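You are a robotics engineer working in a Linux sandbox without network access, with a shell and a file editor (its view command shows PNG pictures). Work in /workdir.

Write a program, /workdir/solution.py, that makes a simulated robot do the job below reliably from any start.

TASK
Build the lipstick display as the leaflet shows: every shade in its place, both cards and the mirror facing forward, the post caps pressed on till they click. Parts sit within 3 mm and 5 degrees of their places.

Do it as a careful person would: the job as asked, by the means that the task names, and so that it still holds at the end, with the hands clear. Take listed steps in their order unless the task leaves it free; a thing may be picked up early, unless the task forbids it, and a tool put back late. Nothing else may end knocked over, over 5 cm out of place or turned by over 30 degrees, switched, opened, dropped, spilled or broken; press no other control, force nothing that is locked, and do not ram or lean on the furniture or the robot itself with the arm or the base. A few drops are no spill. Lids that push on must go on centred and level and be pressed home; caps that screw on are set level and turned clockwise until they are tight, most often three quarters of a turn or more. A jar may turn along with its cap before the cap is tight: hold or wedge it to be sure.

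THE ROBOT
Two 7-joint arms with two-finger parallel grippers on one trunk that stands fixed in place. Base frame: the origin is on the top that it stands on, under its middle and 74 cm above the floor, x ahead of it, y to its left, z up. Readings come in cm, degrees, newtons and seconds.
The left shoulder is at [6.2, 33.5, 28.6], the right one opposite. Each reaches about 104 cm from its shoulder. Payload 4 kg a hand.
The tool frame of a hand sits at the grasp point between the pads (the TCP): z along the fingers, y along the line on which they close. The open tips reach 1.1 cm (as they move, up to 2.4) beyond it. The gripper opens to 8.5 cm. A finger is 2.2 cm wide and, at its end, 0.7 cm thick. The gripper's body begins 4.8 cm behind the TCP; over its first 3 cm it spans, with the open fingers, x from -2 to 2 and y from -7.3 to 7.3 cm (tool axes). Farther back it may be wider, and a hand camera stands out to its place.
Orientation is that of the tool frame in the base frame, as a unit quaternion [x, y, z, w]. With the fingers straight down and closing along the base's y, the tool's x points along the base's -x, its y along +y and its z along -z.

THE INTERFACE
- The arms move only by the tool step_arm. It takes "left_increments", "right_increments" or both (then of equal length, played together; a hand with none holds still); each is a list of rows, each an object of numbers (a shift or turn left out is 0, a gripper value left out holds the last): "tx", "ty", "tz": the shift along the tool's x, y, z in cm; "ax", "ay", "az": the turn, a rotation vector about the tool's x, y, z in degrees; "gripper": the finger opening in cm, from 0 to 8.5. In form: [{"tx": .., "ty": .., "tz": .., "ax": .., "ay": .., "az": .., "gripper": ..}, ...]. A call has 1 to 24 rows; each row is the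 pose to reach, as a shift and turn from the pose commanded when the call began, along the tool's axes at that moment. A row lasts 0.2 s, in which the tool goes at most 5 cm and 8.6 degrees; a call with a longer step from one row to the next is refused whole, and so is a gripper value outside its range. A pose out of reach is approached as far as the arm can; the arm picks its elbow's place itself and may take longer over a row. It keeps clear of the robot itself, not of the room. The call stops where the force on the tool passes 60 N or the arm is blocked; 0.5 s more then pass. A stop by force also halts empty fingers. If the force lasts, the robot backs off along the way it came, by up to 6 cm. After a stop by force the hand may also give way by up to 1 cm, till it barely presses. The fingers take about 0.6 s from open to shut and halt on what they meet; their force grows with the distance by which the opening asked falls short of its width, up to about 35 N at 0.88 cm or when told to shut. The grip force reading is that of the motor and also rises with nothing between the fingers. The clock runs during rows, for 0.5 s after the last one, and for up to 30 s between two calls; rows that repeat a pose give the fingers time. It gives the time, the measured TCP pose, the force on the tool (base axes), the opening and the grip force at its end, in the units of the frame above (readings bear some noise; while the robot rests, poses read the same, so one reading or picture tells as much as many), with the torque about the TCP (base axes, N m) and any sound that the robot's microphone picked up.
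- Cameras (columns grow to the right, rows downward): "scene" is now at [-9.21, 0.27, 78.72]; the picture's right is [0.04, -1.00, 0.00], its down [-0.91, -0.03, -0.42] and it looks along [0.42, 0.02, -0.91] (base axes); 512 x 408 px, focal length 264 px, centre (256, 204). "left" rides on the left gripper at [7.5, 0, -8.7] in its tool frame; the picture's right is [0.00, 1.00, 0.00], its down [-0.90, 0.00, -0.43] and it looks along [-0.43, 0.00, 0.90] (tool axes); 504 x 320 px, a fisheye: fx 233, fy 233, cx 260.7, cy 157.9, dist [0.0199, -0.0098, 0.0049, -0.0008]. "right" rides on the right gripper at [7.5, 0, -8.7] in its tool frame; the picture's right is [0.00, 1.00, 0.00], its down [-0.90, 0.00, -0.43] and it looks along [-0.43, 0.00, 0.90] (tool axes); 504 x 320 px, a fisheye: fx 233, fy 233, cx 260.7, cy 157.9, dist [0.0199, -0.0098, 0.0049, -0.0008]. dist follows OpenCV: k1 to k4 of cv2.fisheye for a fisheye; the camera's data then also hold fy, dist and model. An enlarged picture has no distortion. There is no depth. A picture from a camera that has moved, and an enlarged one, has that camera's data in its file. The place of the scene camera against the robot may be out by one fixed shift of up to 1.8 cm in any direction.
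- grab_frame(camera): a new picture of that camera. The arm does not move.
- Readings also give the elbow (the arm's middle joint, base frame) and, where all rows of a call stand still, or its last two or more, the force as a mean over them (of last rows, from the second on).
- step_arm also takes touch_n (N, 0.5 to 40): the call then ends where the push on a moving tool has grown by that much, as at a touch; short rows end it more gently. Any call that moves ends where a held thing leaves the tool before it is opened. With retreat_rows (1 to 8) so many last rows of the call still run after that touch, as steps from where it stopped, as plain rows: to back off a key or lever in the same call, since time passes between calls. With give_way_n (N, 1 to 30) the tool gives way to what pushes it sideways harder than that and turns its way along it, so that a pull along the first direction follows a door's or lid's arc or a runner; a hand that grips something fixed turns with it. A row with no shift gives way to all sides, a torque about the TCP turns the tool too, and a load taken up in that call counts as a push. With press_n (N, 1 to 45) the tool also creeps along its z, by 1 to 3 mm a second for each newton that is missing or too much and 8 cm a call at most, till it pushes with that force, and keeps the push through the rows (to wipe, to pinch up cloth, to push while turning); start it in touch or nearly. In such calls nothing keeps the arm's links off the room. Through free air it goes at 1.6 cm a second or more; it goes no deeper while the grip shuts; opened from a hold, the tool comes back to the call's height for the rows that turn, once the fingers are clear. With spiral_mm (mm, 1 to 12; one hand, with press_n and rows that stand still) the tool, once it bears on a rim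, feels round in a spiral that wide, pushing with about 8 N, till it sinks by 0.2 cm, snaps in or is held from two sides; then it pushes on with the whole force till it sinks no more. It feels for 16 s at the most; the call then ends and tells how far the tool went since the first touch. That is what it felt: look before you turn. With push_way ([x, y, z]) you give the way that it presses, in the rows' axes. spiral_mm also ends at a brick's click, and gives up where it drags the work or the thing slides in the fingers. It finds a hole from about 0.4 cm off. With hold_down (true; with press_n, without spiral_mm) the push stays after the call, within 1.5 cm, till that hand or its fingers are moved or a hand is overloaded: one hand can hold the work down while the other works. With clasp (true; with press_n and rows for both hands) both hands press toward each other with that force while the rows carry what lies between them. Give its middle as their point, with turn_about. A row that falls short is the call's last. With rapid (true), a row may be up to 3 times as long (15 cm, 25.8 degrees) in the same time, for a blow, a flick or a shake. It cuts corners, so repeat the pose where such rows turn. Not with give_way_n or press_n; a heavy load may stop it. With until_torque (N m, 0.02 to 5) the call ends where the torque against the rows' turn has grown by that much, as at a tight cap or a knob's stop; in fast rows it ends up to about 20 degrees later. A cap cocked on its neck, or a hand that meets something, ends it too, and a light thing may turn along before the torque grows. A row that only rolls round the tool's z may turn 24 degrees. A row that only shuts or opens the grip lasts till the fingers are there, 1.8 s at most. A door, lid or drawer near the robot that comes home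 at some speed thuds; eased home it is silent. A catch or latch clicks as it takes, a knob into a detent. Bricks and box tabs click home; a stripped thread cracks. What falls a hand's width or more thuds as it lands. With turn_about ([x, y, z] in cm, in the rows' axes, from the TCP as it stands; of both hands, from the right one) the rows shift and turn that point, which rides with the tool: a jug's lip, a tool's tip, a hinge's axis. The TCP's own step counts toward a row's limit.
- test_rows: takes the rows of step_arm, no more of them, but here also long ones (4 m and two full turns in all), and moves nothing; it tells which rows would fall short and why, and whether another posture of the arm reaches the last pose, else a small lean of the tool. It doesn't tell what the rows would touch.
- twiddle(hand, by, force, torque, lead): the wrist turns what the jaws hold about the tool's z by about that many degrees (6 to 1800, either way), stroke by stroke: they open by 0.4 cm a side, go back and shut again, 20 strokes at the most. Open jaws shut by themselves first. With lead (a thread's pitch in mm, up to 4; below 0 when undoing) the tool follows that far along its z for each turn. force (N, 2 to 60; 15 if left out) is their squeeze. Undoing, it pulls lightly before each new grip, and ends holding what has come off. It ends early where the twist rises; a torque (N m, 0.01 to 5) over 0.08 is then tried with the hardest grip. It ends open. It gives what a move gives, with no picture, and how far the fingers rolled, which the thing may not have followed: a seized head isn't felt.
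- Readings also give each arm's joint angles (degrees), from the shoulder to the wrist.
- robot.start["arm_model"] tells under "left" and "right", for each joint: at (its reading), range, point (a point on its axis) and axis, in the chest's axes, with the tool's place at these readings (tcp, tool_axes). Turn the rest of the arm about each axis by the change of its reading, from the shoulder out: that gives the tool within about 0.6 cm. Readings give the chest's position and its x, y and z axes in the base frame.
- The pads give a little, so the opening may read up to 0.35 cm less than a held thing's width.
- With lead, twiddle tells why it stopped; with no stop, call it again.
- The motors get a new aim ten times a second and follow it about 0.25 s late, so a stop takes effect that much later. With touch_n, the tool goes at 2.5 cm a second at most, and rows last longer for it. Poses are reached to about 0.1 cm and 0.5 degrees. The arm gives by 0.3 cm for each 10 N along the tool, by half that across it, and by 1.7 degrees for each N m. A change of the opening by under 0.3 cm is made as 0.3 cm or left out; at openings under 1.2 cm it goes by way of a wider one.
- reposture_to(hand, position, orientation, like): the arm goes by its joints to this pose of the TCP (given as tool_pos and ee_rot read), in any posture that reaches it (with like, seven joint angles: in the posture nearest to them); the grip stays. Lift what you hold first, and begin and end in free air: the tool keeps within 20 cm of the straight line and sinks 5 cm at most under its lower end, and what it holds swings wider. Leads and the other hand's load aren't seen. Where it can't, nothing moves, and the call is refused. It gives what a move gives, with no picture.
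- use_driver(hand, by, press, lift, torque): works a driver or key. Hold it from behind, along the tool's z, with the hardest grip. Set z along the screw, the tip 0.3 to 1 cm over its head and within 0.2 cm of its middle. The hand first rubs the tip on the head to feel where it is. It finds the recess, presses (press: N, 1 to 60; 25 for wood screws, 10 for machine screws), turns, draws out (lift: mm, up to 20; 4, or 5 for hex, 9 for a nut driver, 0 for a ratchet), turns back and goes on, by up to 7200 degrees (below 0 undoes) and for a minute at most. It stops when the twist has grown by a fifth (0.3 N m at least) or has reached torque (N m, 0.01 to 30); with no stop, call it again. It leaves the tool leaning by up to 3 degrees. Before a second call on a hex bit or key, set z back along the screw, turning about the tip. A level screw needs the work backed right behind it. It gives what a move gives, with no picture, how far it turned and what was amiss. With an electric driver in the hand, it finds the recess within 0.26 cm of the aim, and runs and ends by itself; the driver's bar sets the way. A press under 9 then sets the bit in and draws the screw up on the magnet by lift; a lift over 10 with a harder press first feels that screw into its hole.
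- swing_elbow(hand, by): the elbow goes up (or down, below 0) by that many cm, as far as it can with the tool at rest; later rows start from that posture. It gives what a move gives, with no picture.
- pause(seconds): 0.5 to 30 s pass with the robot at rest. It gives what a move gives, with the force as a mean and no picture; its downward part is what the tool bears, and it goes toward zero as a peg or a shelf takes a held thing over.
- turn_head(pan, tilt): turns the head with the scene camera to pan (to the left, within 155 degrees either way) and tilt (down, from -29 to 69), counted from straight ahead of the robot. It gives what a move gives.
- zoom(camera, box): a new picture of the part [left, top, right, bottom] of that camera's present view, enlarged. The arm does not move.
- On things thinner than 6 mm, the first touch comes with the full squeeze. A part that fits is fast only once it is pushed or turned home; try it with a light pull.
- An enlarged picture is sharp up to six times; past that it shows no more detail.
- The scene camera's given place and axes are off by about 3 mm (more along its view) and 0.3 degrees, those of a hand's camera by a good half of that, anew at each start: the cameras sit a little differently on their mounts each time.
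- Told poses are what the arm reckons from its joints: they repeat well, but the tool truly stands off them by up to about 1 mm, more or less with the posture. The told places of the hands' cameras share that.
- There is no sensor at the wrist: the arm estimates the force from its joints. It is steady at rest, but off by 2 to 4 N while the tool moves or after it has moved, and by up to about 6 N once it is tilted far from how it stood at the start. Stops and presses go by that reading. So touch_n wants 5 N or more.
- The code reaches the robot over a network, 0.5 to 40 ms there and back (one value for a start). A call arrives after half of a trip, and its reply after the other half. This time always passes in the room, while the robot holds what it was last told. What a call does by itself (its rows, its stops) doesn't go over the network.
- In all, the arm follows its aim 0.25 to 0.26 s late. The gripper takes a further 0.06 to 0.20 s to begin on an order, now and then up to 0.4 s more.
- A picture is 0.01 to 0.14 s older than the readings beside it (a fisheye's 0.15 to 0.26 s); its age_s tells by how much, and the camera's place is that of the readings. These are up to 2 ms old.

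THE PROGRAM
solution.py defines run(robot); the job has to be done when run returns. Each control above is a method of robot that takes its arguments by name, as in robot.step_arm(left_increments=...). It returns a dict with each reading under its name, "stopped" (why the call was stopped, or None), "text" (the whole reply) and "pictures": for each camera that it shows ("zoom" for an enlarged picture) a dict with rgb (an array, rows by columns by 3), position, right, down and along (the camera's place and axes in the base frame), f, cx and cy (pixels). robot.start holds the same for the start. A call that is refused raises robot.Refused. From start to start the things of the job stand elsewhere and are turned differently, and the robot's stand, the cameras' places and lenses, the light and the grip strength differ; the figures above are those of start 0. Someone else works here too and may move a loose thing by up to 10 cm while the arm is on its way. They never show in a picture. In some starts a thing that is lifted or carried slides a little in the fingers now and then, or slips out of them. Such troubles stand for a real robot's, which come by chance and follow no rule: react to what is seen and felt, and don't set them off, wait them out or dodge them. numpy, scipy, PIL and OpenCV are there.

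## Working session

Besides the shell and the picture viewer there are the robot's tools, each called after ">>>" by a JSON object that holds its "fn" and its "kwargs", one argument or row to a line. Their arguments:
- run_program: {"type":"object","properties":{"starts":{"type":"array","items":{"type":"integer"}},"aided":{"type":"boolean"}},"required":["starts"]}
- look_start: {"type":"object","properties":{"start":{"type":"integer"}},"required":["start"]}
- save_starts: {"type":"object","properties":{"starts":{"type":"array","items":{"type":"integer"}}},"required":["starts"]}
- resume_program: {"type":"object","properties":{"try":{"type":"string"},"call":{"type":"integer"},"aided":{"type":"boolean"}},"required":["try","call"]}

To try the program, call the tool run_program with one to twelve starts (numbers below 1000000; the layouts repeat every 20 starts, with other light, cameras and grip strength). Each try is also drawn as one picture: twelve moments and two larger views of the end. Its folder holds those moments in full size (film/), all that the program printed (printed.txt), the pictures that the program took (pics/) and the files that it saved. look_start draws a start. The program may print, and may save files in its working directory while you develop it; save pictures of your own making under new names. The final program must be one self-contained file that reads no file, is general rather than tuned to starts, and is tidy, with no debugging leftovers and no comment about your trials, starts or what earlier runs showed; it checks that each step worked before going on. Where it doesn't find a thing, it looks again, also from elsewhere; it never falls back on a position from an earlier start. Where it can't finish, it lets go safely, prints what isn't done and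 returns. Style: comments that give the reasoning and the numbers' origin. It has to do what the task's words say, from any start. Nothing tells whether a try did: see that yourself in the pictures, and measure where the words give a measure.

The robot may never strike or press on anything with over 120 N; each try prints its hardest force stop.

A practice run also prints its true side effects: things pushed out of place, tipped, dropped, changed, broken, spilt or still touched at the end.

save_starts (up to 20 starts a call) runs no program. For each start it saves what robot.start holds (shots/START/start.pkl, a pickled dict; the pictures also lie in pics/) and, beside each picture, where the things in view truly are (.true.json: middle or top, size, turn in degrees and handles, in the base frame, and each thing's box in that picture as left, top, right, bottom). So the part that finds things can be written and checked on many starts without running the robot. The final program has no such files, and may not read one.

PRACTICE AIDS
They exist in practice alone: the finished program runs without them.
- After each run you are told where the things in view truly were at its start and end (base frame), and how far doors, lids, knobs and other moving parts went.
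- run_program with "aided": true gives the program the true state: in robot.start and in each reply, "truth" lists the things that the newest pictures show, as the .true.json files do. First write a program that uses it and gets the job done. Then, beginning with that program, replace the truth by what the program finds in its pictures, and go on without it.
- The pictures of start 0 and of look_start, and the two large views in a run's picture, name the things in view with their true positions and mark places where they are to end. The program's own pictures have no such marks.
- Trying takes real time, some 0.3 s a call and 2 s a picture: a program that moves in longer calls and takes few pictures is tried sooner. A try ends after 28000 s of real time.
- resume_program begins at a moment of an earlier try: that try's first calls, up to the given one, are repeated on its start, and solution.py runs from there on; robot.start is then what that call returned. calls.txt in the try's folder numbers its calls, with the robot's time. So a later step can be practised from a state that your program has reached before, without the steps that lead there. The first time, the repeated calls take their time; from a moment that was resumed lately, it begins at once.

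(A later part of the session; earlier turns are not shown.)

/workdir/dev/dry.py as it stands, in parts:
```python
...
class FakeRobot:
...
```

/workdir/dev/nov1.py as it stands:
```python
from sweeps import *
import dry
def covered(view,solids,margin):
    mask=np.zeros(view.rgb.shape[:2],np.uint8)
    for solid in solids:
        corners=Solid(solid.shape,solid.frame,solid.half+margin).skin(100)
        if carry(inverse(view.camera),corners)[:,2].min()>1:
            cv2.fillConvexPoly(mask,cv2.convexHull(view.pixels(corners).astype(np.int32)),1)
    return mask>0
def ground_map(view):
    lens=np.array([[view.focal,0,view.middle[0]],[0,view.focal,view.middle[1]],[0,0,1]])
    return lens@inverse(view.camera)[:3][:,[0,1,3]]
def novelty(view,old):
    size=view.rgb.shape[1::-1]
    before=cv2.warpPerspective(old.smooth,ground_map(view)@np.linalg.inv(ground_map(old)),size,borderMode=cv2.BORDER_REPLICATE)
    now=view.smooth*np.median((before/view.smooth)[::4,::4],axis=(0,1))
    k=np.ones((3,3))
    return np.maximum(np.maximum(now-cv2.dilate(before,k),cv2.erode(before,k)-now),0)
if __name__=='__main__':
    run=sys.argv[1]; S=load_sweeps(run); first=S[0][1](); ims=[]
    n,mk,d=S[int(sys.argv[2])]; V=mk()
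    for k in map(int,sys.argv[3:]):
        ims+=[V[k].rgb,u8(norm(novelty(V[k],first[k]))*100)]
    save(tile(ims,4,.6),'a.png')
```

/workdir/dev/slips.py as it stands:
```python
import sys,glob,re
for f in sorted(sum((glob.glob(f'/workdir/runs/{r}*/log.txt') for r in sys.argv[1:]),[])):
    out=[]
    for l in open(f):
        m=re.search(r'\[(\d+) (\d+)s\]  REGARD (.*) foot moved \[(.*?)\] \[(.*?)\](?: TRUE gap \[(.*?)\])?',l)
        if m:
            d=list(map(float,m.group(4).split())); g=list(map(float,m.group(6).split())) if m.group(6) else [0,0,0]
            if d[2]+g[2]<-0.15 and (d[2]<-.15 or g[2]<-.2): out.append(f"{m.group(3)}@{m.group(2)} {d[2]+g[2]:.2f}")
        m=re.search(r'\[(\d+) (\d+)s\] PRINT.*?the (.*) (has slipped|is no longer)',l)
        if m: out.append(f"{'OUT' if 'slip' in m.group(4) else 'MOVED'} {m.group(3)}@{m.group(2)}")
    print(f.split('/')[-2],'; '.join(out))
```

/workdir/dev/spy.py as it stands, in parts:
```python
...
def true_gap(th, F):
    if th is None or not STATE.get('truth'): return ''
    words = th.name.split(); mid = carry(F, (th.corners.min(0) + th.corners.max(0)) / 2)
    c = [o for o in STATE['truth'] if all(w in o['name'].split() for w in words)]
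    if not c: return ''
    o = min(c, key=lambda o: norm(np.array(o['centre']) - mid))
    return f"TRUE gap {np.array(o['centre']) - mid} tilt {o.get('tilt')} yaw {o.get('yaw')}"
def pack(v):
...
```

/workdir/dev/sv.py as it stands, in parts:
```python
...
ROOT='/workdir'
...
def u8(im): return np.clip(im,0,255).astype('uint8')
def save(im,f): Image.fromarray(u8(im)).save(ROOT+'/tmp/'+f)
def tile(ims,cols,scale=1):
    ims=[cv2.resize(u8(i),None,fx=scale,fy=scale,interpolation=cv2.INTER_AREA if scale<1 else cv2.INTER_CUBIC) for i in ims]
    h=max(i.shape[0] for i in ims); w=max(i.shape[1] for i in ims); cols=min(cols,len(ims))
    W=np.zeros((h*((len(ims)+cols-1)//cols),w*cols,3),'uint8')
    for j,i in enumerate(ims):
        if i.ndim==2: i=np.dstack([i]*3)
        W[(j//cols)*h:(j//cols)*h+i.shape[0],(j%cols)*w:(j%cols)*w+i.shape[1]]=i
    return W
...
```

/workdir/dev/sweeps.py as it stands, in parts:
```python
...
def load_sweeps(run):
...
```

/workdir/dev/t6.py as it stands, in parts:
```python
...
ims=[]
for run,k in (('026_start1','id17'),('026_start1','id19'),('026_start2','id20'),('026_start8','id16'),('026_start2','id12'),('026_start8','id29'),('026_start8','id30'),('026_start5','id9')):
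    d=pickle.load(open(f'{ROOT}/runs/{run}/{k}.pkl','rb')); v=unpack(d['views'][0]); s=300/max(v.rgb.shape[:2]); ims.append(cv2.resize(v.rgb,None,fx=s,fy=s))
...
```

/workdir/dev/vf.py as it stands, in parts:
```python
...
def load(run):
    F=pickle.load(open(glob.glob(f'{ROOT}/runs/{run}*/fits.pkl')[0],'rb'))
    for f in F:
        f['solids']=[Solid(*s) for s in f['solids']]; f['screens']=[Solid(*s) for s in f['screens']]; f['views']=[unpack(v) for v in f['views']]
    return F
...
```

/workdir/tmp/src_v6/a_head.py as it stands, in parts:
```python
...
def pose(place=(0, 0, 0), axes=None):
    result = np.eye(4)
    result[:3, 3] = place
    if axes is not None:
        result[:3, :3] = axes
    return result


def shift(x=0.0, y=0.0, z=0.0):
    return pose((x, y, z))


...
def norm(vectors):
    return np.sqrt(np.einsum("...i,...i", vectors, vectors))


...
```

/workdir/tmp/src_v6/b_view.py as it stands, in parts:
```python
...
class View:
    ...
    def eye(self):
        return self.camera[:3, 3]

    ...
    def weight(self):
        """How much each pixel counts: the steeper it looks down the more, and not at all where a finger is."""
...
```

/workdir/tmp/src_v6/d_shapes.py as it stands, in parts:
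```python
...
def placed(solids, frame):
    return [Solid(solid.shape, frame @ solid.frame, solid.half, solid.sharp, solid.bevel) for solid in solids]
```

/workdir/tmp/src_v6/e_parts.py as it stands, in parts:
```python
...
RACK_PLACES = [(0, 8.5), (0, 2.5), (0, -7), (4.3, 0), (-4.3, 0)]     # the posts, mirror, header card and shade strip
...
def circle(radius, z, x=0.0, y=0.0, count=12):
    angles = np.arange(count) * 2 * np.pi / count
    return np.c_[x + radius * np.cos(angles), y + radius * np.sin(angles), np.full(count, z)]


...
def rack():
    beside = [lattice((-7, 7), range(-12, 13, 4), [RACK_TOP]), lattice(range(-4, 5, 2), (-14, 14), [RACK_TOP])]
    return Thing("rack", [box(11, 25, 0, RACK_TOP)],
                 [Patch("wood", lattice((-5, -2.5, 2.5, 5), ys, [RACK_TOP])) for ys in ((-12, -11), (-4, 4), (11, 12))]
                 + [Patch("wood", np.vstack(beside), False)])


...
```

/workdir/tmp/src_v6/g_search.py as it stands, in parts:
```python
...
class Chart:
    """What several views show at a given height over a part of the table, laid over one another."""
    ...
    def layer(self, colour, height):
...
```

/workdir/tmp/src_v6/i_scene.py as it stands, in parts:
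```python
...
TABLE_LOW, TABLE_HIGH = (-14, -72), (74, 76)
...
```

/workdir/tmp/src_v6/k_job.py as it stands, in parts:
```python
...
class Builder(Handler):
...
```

View /workdir/tmp/a.png

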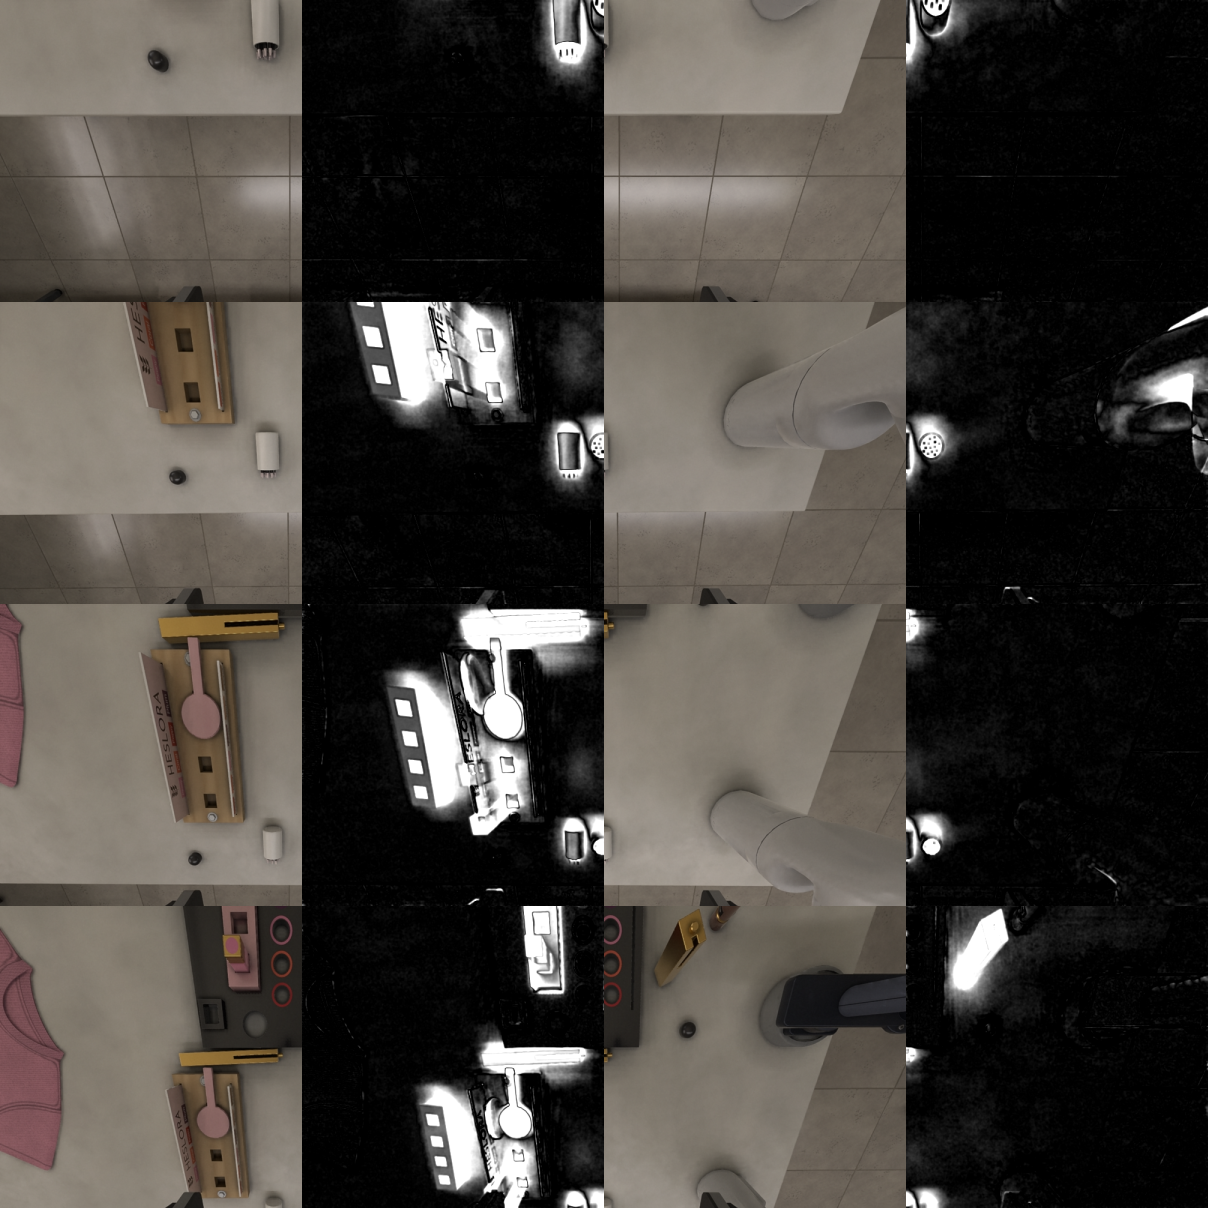

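```bash
cd /workdir/dev; cat > nov2.py <<'E'
from nov1 import *
def slope(view):
    return norm(np.dstack([cv2.Sobel(view.smooth,-1,*o,scale=1/8) for o in ((1,0),(0,1))]))
def new_edges(view,old):
    before=cv2.warpPerspective(slope(old),ground_map(view)@np.linalg.inv(ground_map(old)),view.rgb.shape[1::-1],borderValue=9)
    return slope(view)>view.grain+1.3*cv2.dilate(before,np.ones((3,3)))
def chart_of(run,k,S,first,b):
    n,mk,d=S[k]; V=mk(); d0=S[0][2]
    for t,p in zip(b.things,d['things']): t.pose=p
    known=[s for t in b.racked+b.loose+[b.body] if t.pose is not None for s in placed(t.solids,t.pose)]
    known+=[s for t,pl in zip(b.racked,RACK_PLACES) for s in placed(t.solids,b.rack.pose@shift(*pl,.5))]
    for v,o in zip(V,first):
        hid=covered(v,known,.3); e=new_edges(v,o)&~hid&(v.weight>0)
        v.weight[hid]=0; r=int(v.focal/v.eye[2]*.6)
        v.likenesses['new']=cv2.dilate(e.astype('uint8')*255,cv2.getStructuringElement(cv2.MORPH_ELLIPSE,(2*r+1,)*2))
    c=Chart(V,TABLE_LOW,TABLE_HIGH); L=np.maximum(c.layer('new',1.2),c.layer('new',3.8))
    im=u8(np.dstack([L>.5,L,L])*255)[::-1,::-1].copy()
    for o in d['truth']:
        if all(w in o['name'].split() for w in d['name'].split()):
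            p=(np.array(o['centre'][:2])-TABLE_LOW)/.2; cv2.circle(im,(int(im.shape[1]-p[1]),int(im.shape[0]-p[0])),22,(255,255,0),1)
    cv2.putText(im,f"{run} {d['name']}",(5,20),0,.6,(255,255,0)); return im
if __name__=='__main__':
    ims=[]; b=Builder(dry.FakeRobot(0))
    for run,ks in (('026_start1',(1,2)),('026_start2',(1,2)),('026_start8',(1,2,4,5))):
        S=load_sweeps(run); first=S[0][1]()
        ims+=[chart_of(run,k,S,first,b) for k in ks]
    save(tile(ims,2,.8),'a.png')
E
rm -f ../tmp/a.png; python3 nov2.py
```

```text
(no output)
```

View /workdir/tmp/a.png

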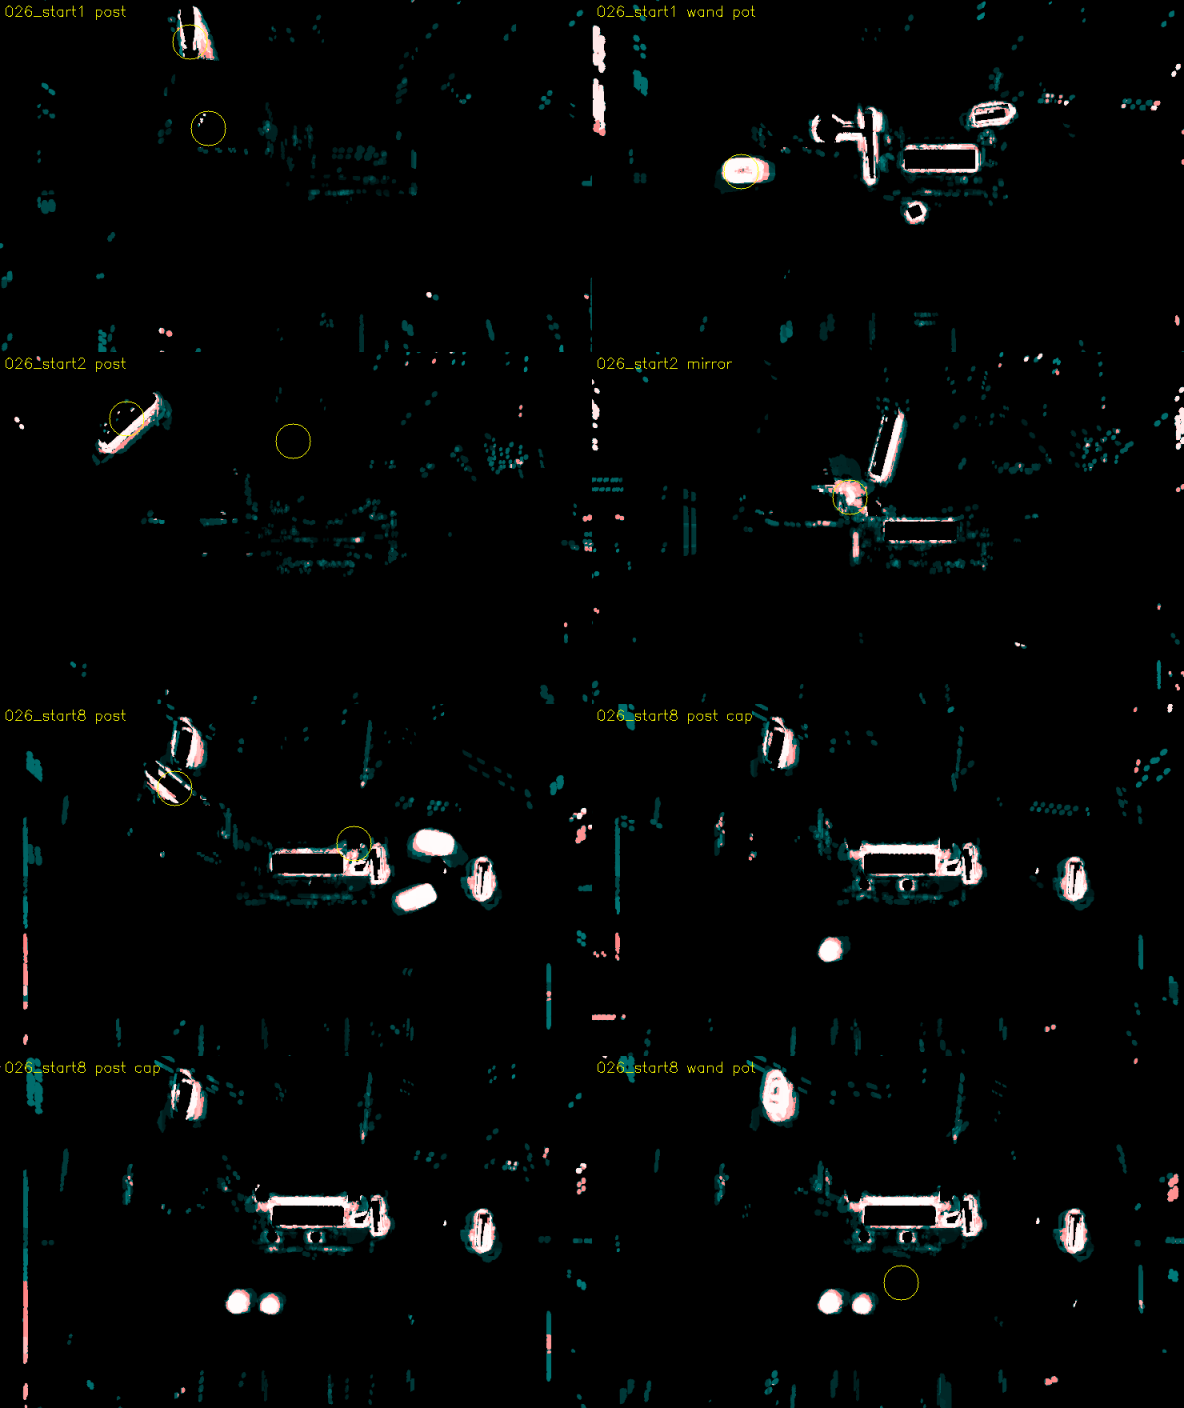

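```bash
cd /workdir; for p in "026_start1 655 677" "026_start1 1053 1086" "026_start1 1566 1598" "026_start1 2118 2149" "026_start8 809 832" "026_start8 1835 1856" "026_start5 1017 1054"; do set -- $p; echo "== $p"; awk -F'[][ ]' -v a=$2 -v b=$3 '$2>=a && $2<=b' runs/$1/log.txt | grep -v "regard/\|reposture\|touch_n': 8" | grep -v "^.\{5,14\} PLAN" | sed 's/  */ /g; s/\[ /[/g; s/TRUE gap/T/' | cut -c1-190 | tail -7; done
```

```text
== 026_start1 655 677
[655 726s] FIND post [45.58 7.01 1.88] yaw -86.7 tilt 95.9 T [-0.09 0.14 0.19] tilt 90 yaw 3.0 [([63.5, 28.5, 3.7], 71), ([37.2, 6.6, 1.2], 90)]
[663 735s] fit#29 take post d [-0.02 -0.05 0. ] [0. 0. 0.08] q 0.86 T [-0.08 0.05 0.05] tilt 71 yaw 95.0
[667 740s] fit#30 take post d [-0.02 -0.01 0. ] [0. 0. 0.2] q 0.84 T [-0.1 0.04 0.05] tilt 71 yaw 95.0
[669 742s] step l 1 {} pos [61.67 28.34 6.09] F [2.2 0.9 -1.4] [-0.08 0.27 -0.04] w 2.4 34.5 | 
[671 743s] fit#31 take post d [0.01 0.01 0. ] [0. 0. 0.] q 0.84 T [-0.09 0.05 0.05] tilt 71 yaw 96.0
[677 760s] step l 18 {} pos [20.55 -3.94 21.01] F [-1.3 3. -2.4] [-0.28 0.3 0.37] w 0.0 27.6 | heard: thud / stopped in row 16 (left hand): the held thing left the tool HEARD
[677 760s] PRINT Trouble: the post has slipped out of the fingers.
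== 026_start1 1053 1086
[1065 1221s] fit#104 take red gloss d [0.03 0. 0. ] [0. 0. -0.04] q 0.9 T [-0.03 0.04 0.2 ] tilt 90 yaw 120.0
[1069 1225s] fit#105 take red gloss d [-0.01 -0.03 0. ] [0. 0. -0.12] q 0.86 T [-0.07 0.05 0.2 ] tilt 90 yaw 120.0
[1071 1227s] step l 1 {} pos [45.62 -20.77 2.71] F [1.4 1.6 1.6] [-0.24 0.05 -0.12] w 1.91 34.7 | 
[1073 1228s] fit#106 take red gloss d [-0.02 0.07 0. ] [0. 0. 0.] q 0.77 T [0. 0.08 0.2 ] tilt 90 yaw -169.0
[1084 1252s] REGARD red gloss foot moved [-0.34 -0.07 -0.01] [-0.13 2.84 -0.07] T [-0.28 0.04 -0.08] tilt 1 yaw 0.0
[1086 1257s] step l 24 {'touch_n': 6} pos [19.97 10. 7.25] F [5.8 2.3 1.2] [-0.13 -0.16 -0.51] w 1.87 35.2 | left hand out of reach, approached as far as the arm can: row 13 (row 13: the arm
[1086 1257s] PRINT Trouble: the red gloss does not touch down.
== 026_start1 1566 1598
[1583 1835s] fit#133 take mirror d [-0. -0.02 0. ] [0. 0. -0.27] q 0.72 T [-0.17 0.12 -0. ] tilt 90 yaw -90.0
[1587 1841s] fit#134 take mirror d [0.16 -0. 0. ] [0. 0. 0.01] q 0.66 T [-0. 0.11 -0. ] tilt 90 yaw -90.0
[1591 1844s] fit#135 take mirror d [-0.02 -0.04 0. ] [0. 0. -0.44] q 0.63 T [-0.02 0.08 -0. ] tilt 90 yaw -90.0
[1593 1846s] step r 1 {} pos [18.14 10.1 2.89] F [-2.1 -1.1 0.1] [0.12 -0.4 0.13] w 1.41 35.0 | 
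[1595 1847s] fit#136 take mirror d [0.06 -0.09 0. ] [0. 0. 0.] q 0.62 T [0.14 -0.01 -0. ] tilt 90 yaw -90.0
[1598 1850s] step r 6 {} pos [18.12 10.1 18.33] F [-2.6 -0.1 -0.5] [0.05 -0.35 0.07] w 0.0 28.0 | heard: thud / stopped in row 4 (right hand): the held thing left the tool HEARD
[1598 1850s] PRINT Trouble: the mirror has slipped out of the fingers.
== 026_start1 2118 2149
[2134 2428s] fit#170 take red lipstick d [0.13 -0.05 0. ] [0. 0. -0.06] q 0.66 T [0.14 0.21 0.08] tilt 90 yaw -42.0
[2138 2433s] fit#171 take red lipstick d [0.04 -0.02 0. ] [0. 0. 0.14] q 0.71 T [0.19 0.23 0.08] tilt 90 yaw -42.0
[2142 2437s] fit#172 take red lipstick d [0.09 0.01 0. ] [0. 0. 0.14] q 0.72 T [0.24 0.3 0.08] tilt 90 yaw -42.0
[2144 2439s] step r 1 {} pos [34.76 -37.06 2.7 ] F [-1.1 -0.6 -0.9] [-0.03 0. 0.06] w 2.05 34.6 | 
[2146 2440s] fit#173 take red lipstick d [-0.08 -0.07 0. ] [0. 0. 0.] q 0.75 T [0.25 0.29 0.08] tilt 90 yaw -42.0
[2149 2442s] step r 3 {} pos [34.7 -37.11 15.99] F [0.3 0. -1.3] [-0.04 0.4 -0.31] w 0.0 20.5 | stopped in row 3 (right hand): the held thing left the tool 
[2149 2442s] PRINT Trouble: the red lipstick has slipped out of the fingers.
== 026_start8 809 832
[817 911s] fit#111 take red gloss d [-0.13 0.05 0. ] [0. 0. 0.06] q 0.85 T [-0. 0.09 0.11] tilt 90 yaw -172.0
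[821 916s] fit#112 take red gloss d [-0.08 -0.01 0. ] [0. 0. 0.09] q 0.85 T [-0.08 0.08 0.11] tilt 90 yaw -172.0
[825 920s] fit#113 take red gloss d [-0.11 0.01 0. ] [0. 0. 0.07] q 0.79 T [-0.19 0.07 0.11] tilt 90 yaw -172.0
[827 922s] step l 1 {} pos [28.99 -20.08 2.62] F [0.3 -1.1 3.9] [0.34 0.14 0.24] w 1.88 42.8 | 
[829 923s] fit#114 take red gloss d [0.02 -0.05 0. ] [0. 0. 0.] q 0.75 T [-0.17 0.12 0.11] tilt 90 yaw 14.0
[832 926s] step l 4 {} pos [28.94 -20.13 17.83] F [-0.2 -1.7 0.3] [0.29 -0.07 0.2 ] w 0.0 34.0 | heard: thud / stopped in row 4 (left hand): the held thing left the tool HEARD
[832 926s] PRINT Trouble: the red gloss has slipped out of the fingers.
== 026_start8 1835 1856
[1835 2032s] fit#235 let_go purple lipstick d [-0. 0. 0.] [0. 0. 0.] q 0.78 T [0.11 0.12 -0.05] tilt 180 yaw 104.0
[1843 2044s] fit#236 take post d [0.14 -0.07 0. ] [0. 0. -0.67] q 0.44 T [0.17 0.14 -0.12] tilt 82 yaw -43.0
[1847 2048s] fit#237 take post d [0.02 0.01 0. ] [0. 0. 0.] q 0.42 T [0.18 0.16 -0.12] tilt 82 yaw -43.0
[1851 2053s] fit#238 take post d [-0.03 0.09 0. ] [0. 0. 0.14] q 0.46 T [0.1 0.2 -0.12] tilt 82 yaw -43.0
[1853 2054s] step l 1 {} pos [52.67 32. 3.96] F [-1.2 1.5 2.1] [-0.06 -0.15 0.22] w 2.39 43.4 | 
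[1855 2055s] fit#239 take post d [-0.11 0.04 0. ] [0. 0. 0.] q 0.38 T [-0. 0.14 -0.02] tilt 81 yaw -42.0
[1856 2056s] PRINT Trouble: the fingers closed to 2.4 cm, not on the post.
== 026_start5 1017 1054
[1034 1114s] fit#90 take post cap d [-0.02 0.02 0. ] [0. 0. 0.15] q 0.82 
[1036 1116s] step l 1 {} pos [52.21 14.73 2.56] F [-0.4 0.7 2. ] [-0.09 0.03 -0.02] w 2.36 40.3 | 
[1038 1117s] fit#91 take post cap d [-0.02 -0.02 0. ] [0. 0. 0.] q 0.86 
[1048 1135s] REGARD post cap foot moved [-0. -0.02 0. ] [-0.08 0. -0.09] 
[1050 1139s] step l 24 {'touch_n': 6} pos [17.16 -10. 2.6 ] F [-1. 0.2 2.4] [0.03 -0.31 0.08] w 2.36 41.0 | stopped in row 13 (left hand): TOUCH 
[1054 1143s] fit#95 let_go post cap d [-0.14 0.19 0. ] [0. 0. 1.92] q 0.32 
[1054 1143s] PRINT Trouble: the post cap does not rest where it was let go.
```

```bash
cd /workdir; python3 dev/slips.py 014 015 016 017 021 023 024 025 | cut -c1-330; cd dev; cat > t6.py <<'E'
from sv import *
ims=[]
for run,k in (('026_start8','id25'),('026_start8','id18'),('026_start1','id33'),('026_start2','id31')):
    d=pickle.load(open(f'{ROOT}/runs/{run}/{k}.pkl','rb'))
    for v in d['views']:
        s=300/max(v['rgb'].shape[:2]); ims.append(u8(255*(cv2.resize(v['rgb'],None,fx=s,fy=s)/255)**.7))
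save(tile(ims,4),'a.png')
E
rm -f ../tmp/a.png; python3 t6.py
```

```text
014_start0 
014_start1 
014_start2 
014_start3 
014_start5 
014_start6 
015_start0 
015_start2 
015_start5 
015_start6 
016_start0 OUT shade strip@731; OUT shade strip@731
016_start2 MOVED post cap@489; shade strip@882 -0.29; shade strip@885 -0.25; shade strip@905 -0.30; shade strip@908 -0.29; shade strip@911 -0.43; shade strip@935 -0.38; shade strip@939 -0.65; shade strip@942 -0.61; shade strip@949 -0.19; shade strip@952 -0.63; shade strip@959 -0.44; shade strip@962 -0.53; shade strip@965 -0.53; 
016_start6 shade strip@813 -1.07
016_start7 
017_start0 gloss riser@553 -0.64; mirror@863 -0.72; mirror@920 -0.20; mirror@1055 -0.21; mirror@1086 -0.19; brown lipstick@1508 -0.16
017_start13 
017_start2 
017_start4 post@286 -0.31; header card@400 -0.34; OUT gloss riser@599; wand pot@1114 -0.25
017_start7 
021_start21 
021_start26 OUT gloss riser@629; gloss riser@704 -0.47; OUT purple lipstick@1388
021_start28 OUT post@333
021_start30 
021_start31 post@332 -0.15
023_start20 header card@412 -0.73; header card@425 -1.56; header card@428 -1.49; header card@441 -2.55; header card@453 -2.53; header card@456 -2.54; header card@469 -3.55; header card@480 -3.59; header card@483 -3.59; header card@495 -4.62; header card@504 -4.62; header card@508 -4.66; header card@520 -5.64; header card@528 -5.
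023_start24 MOVED wand pot@1072; OUT beige lipstick@1590
023_start33 post@296 -1.26; post@298 -2.00; orange gloss@709 -0.28; wand pot@979 -0.34
023_start35 
024_start20 
024_start24 
025_start24 
```

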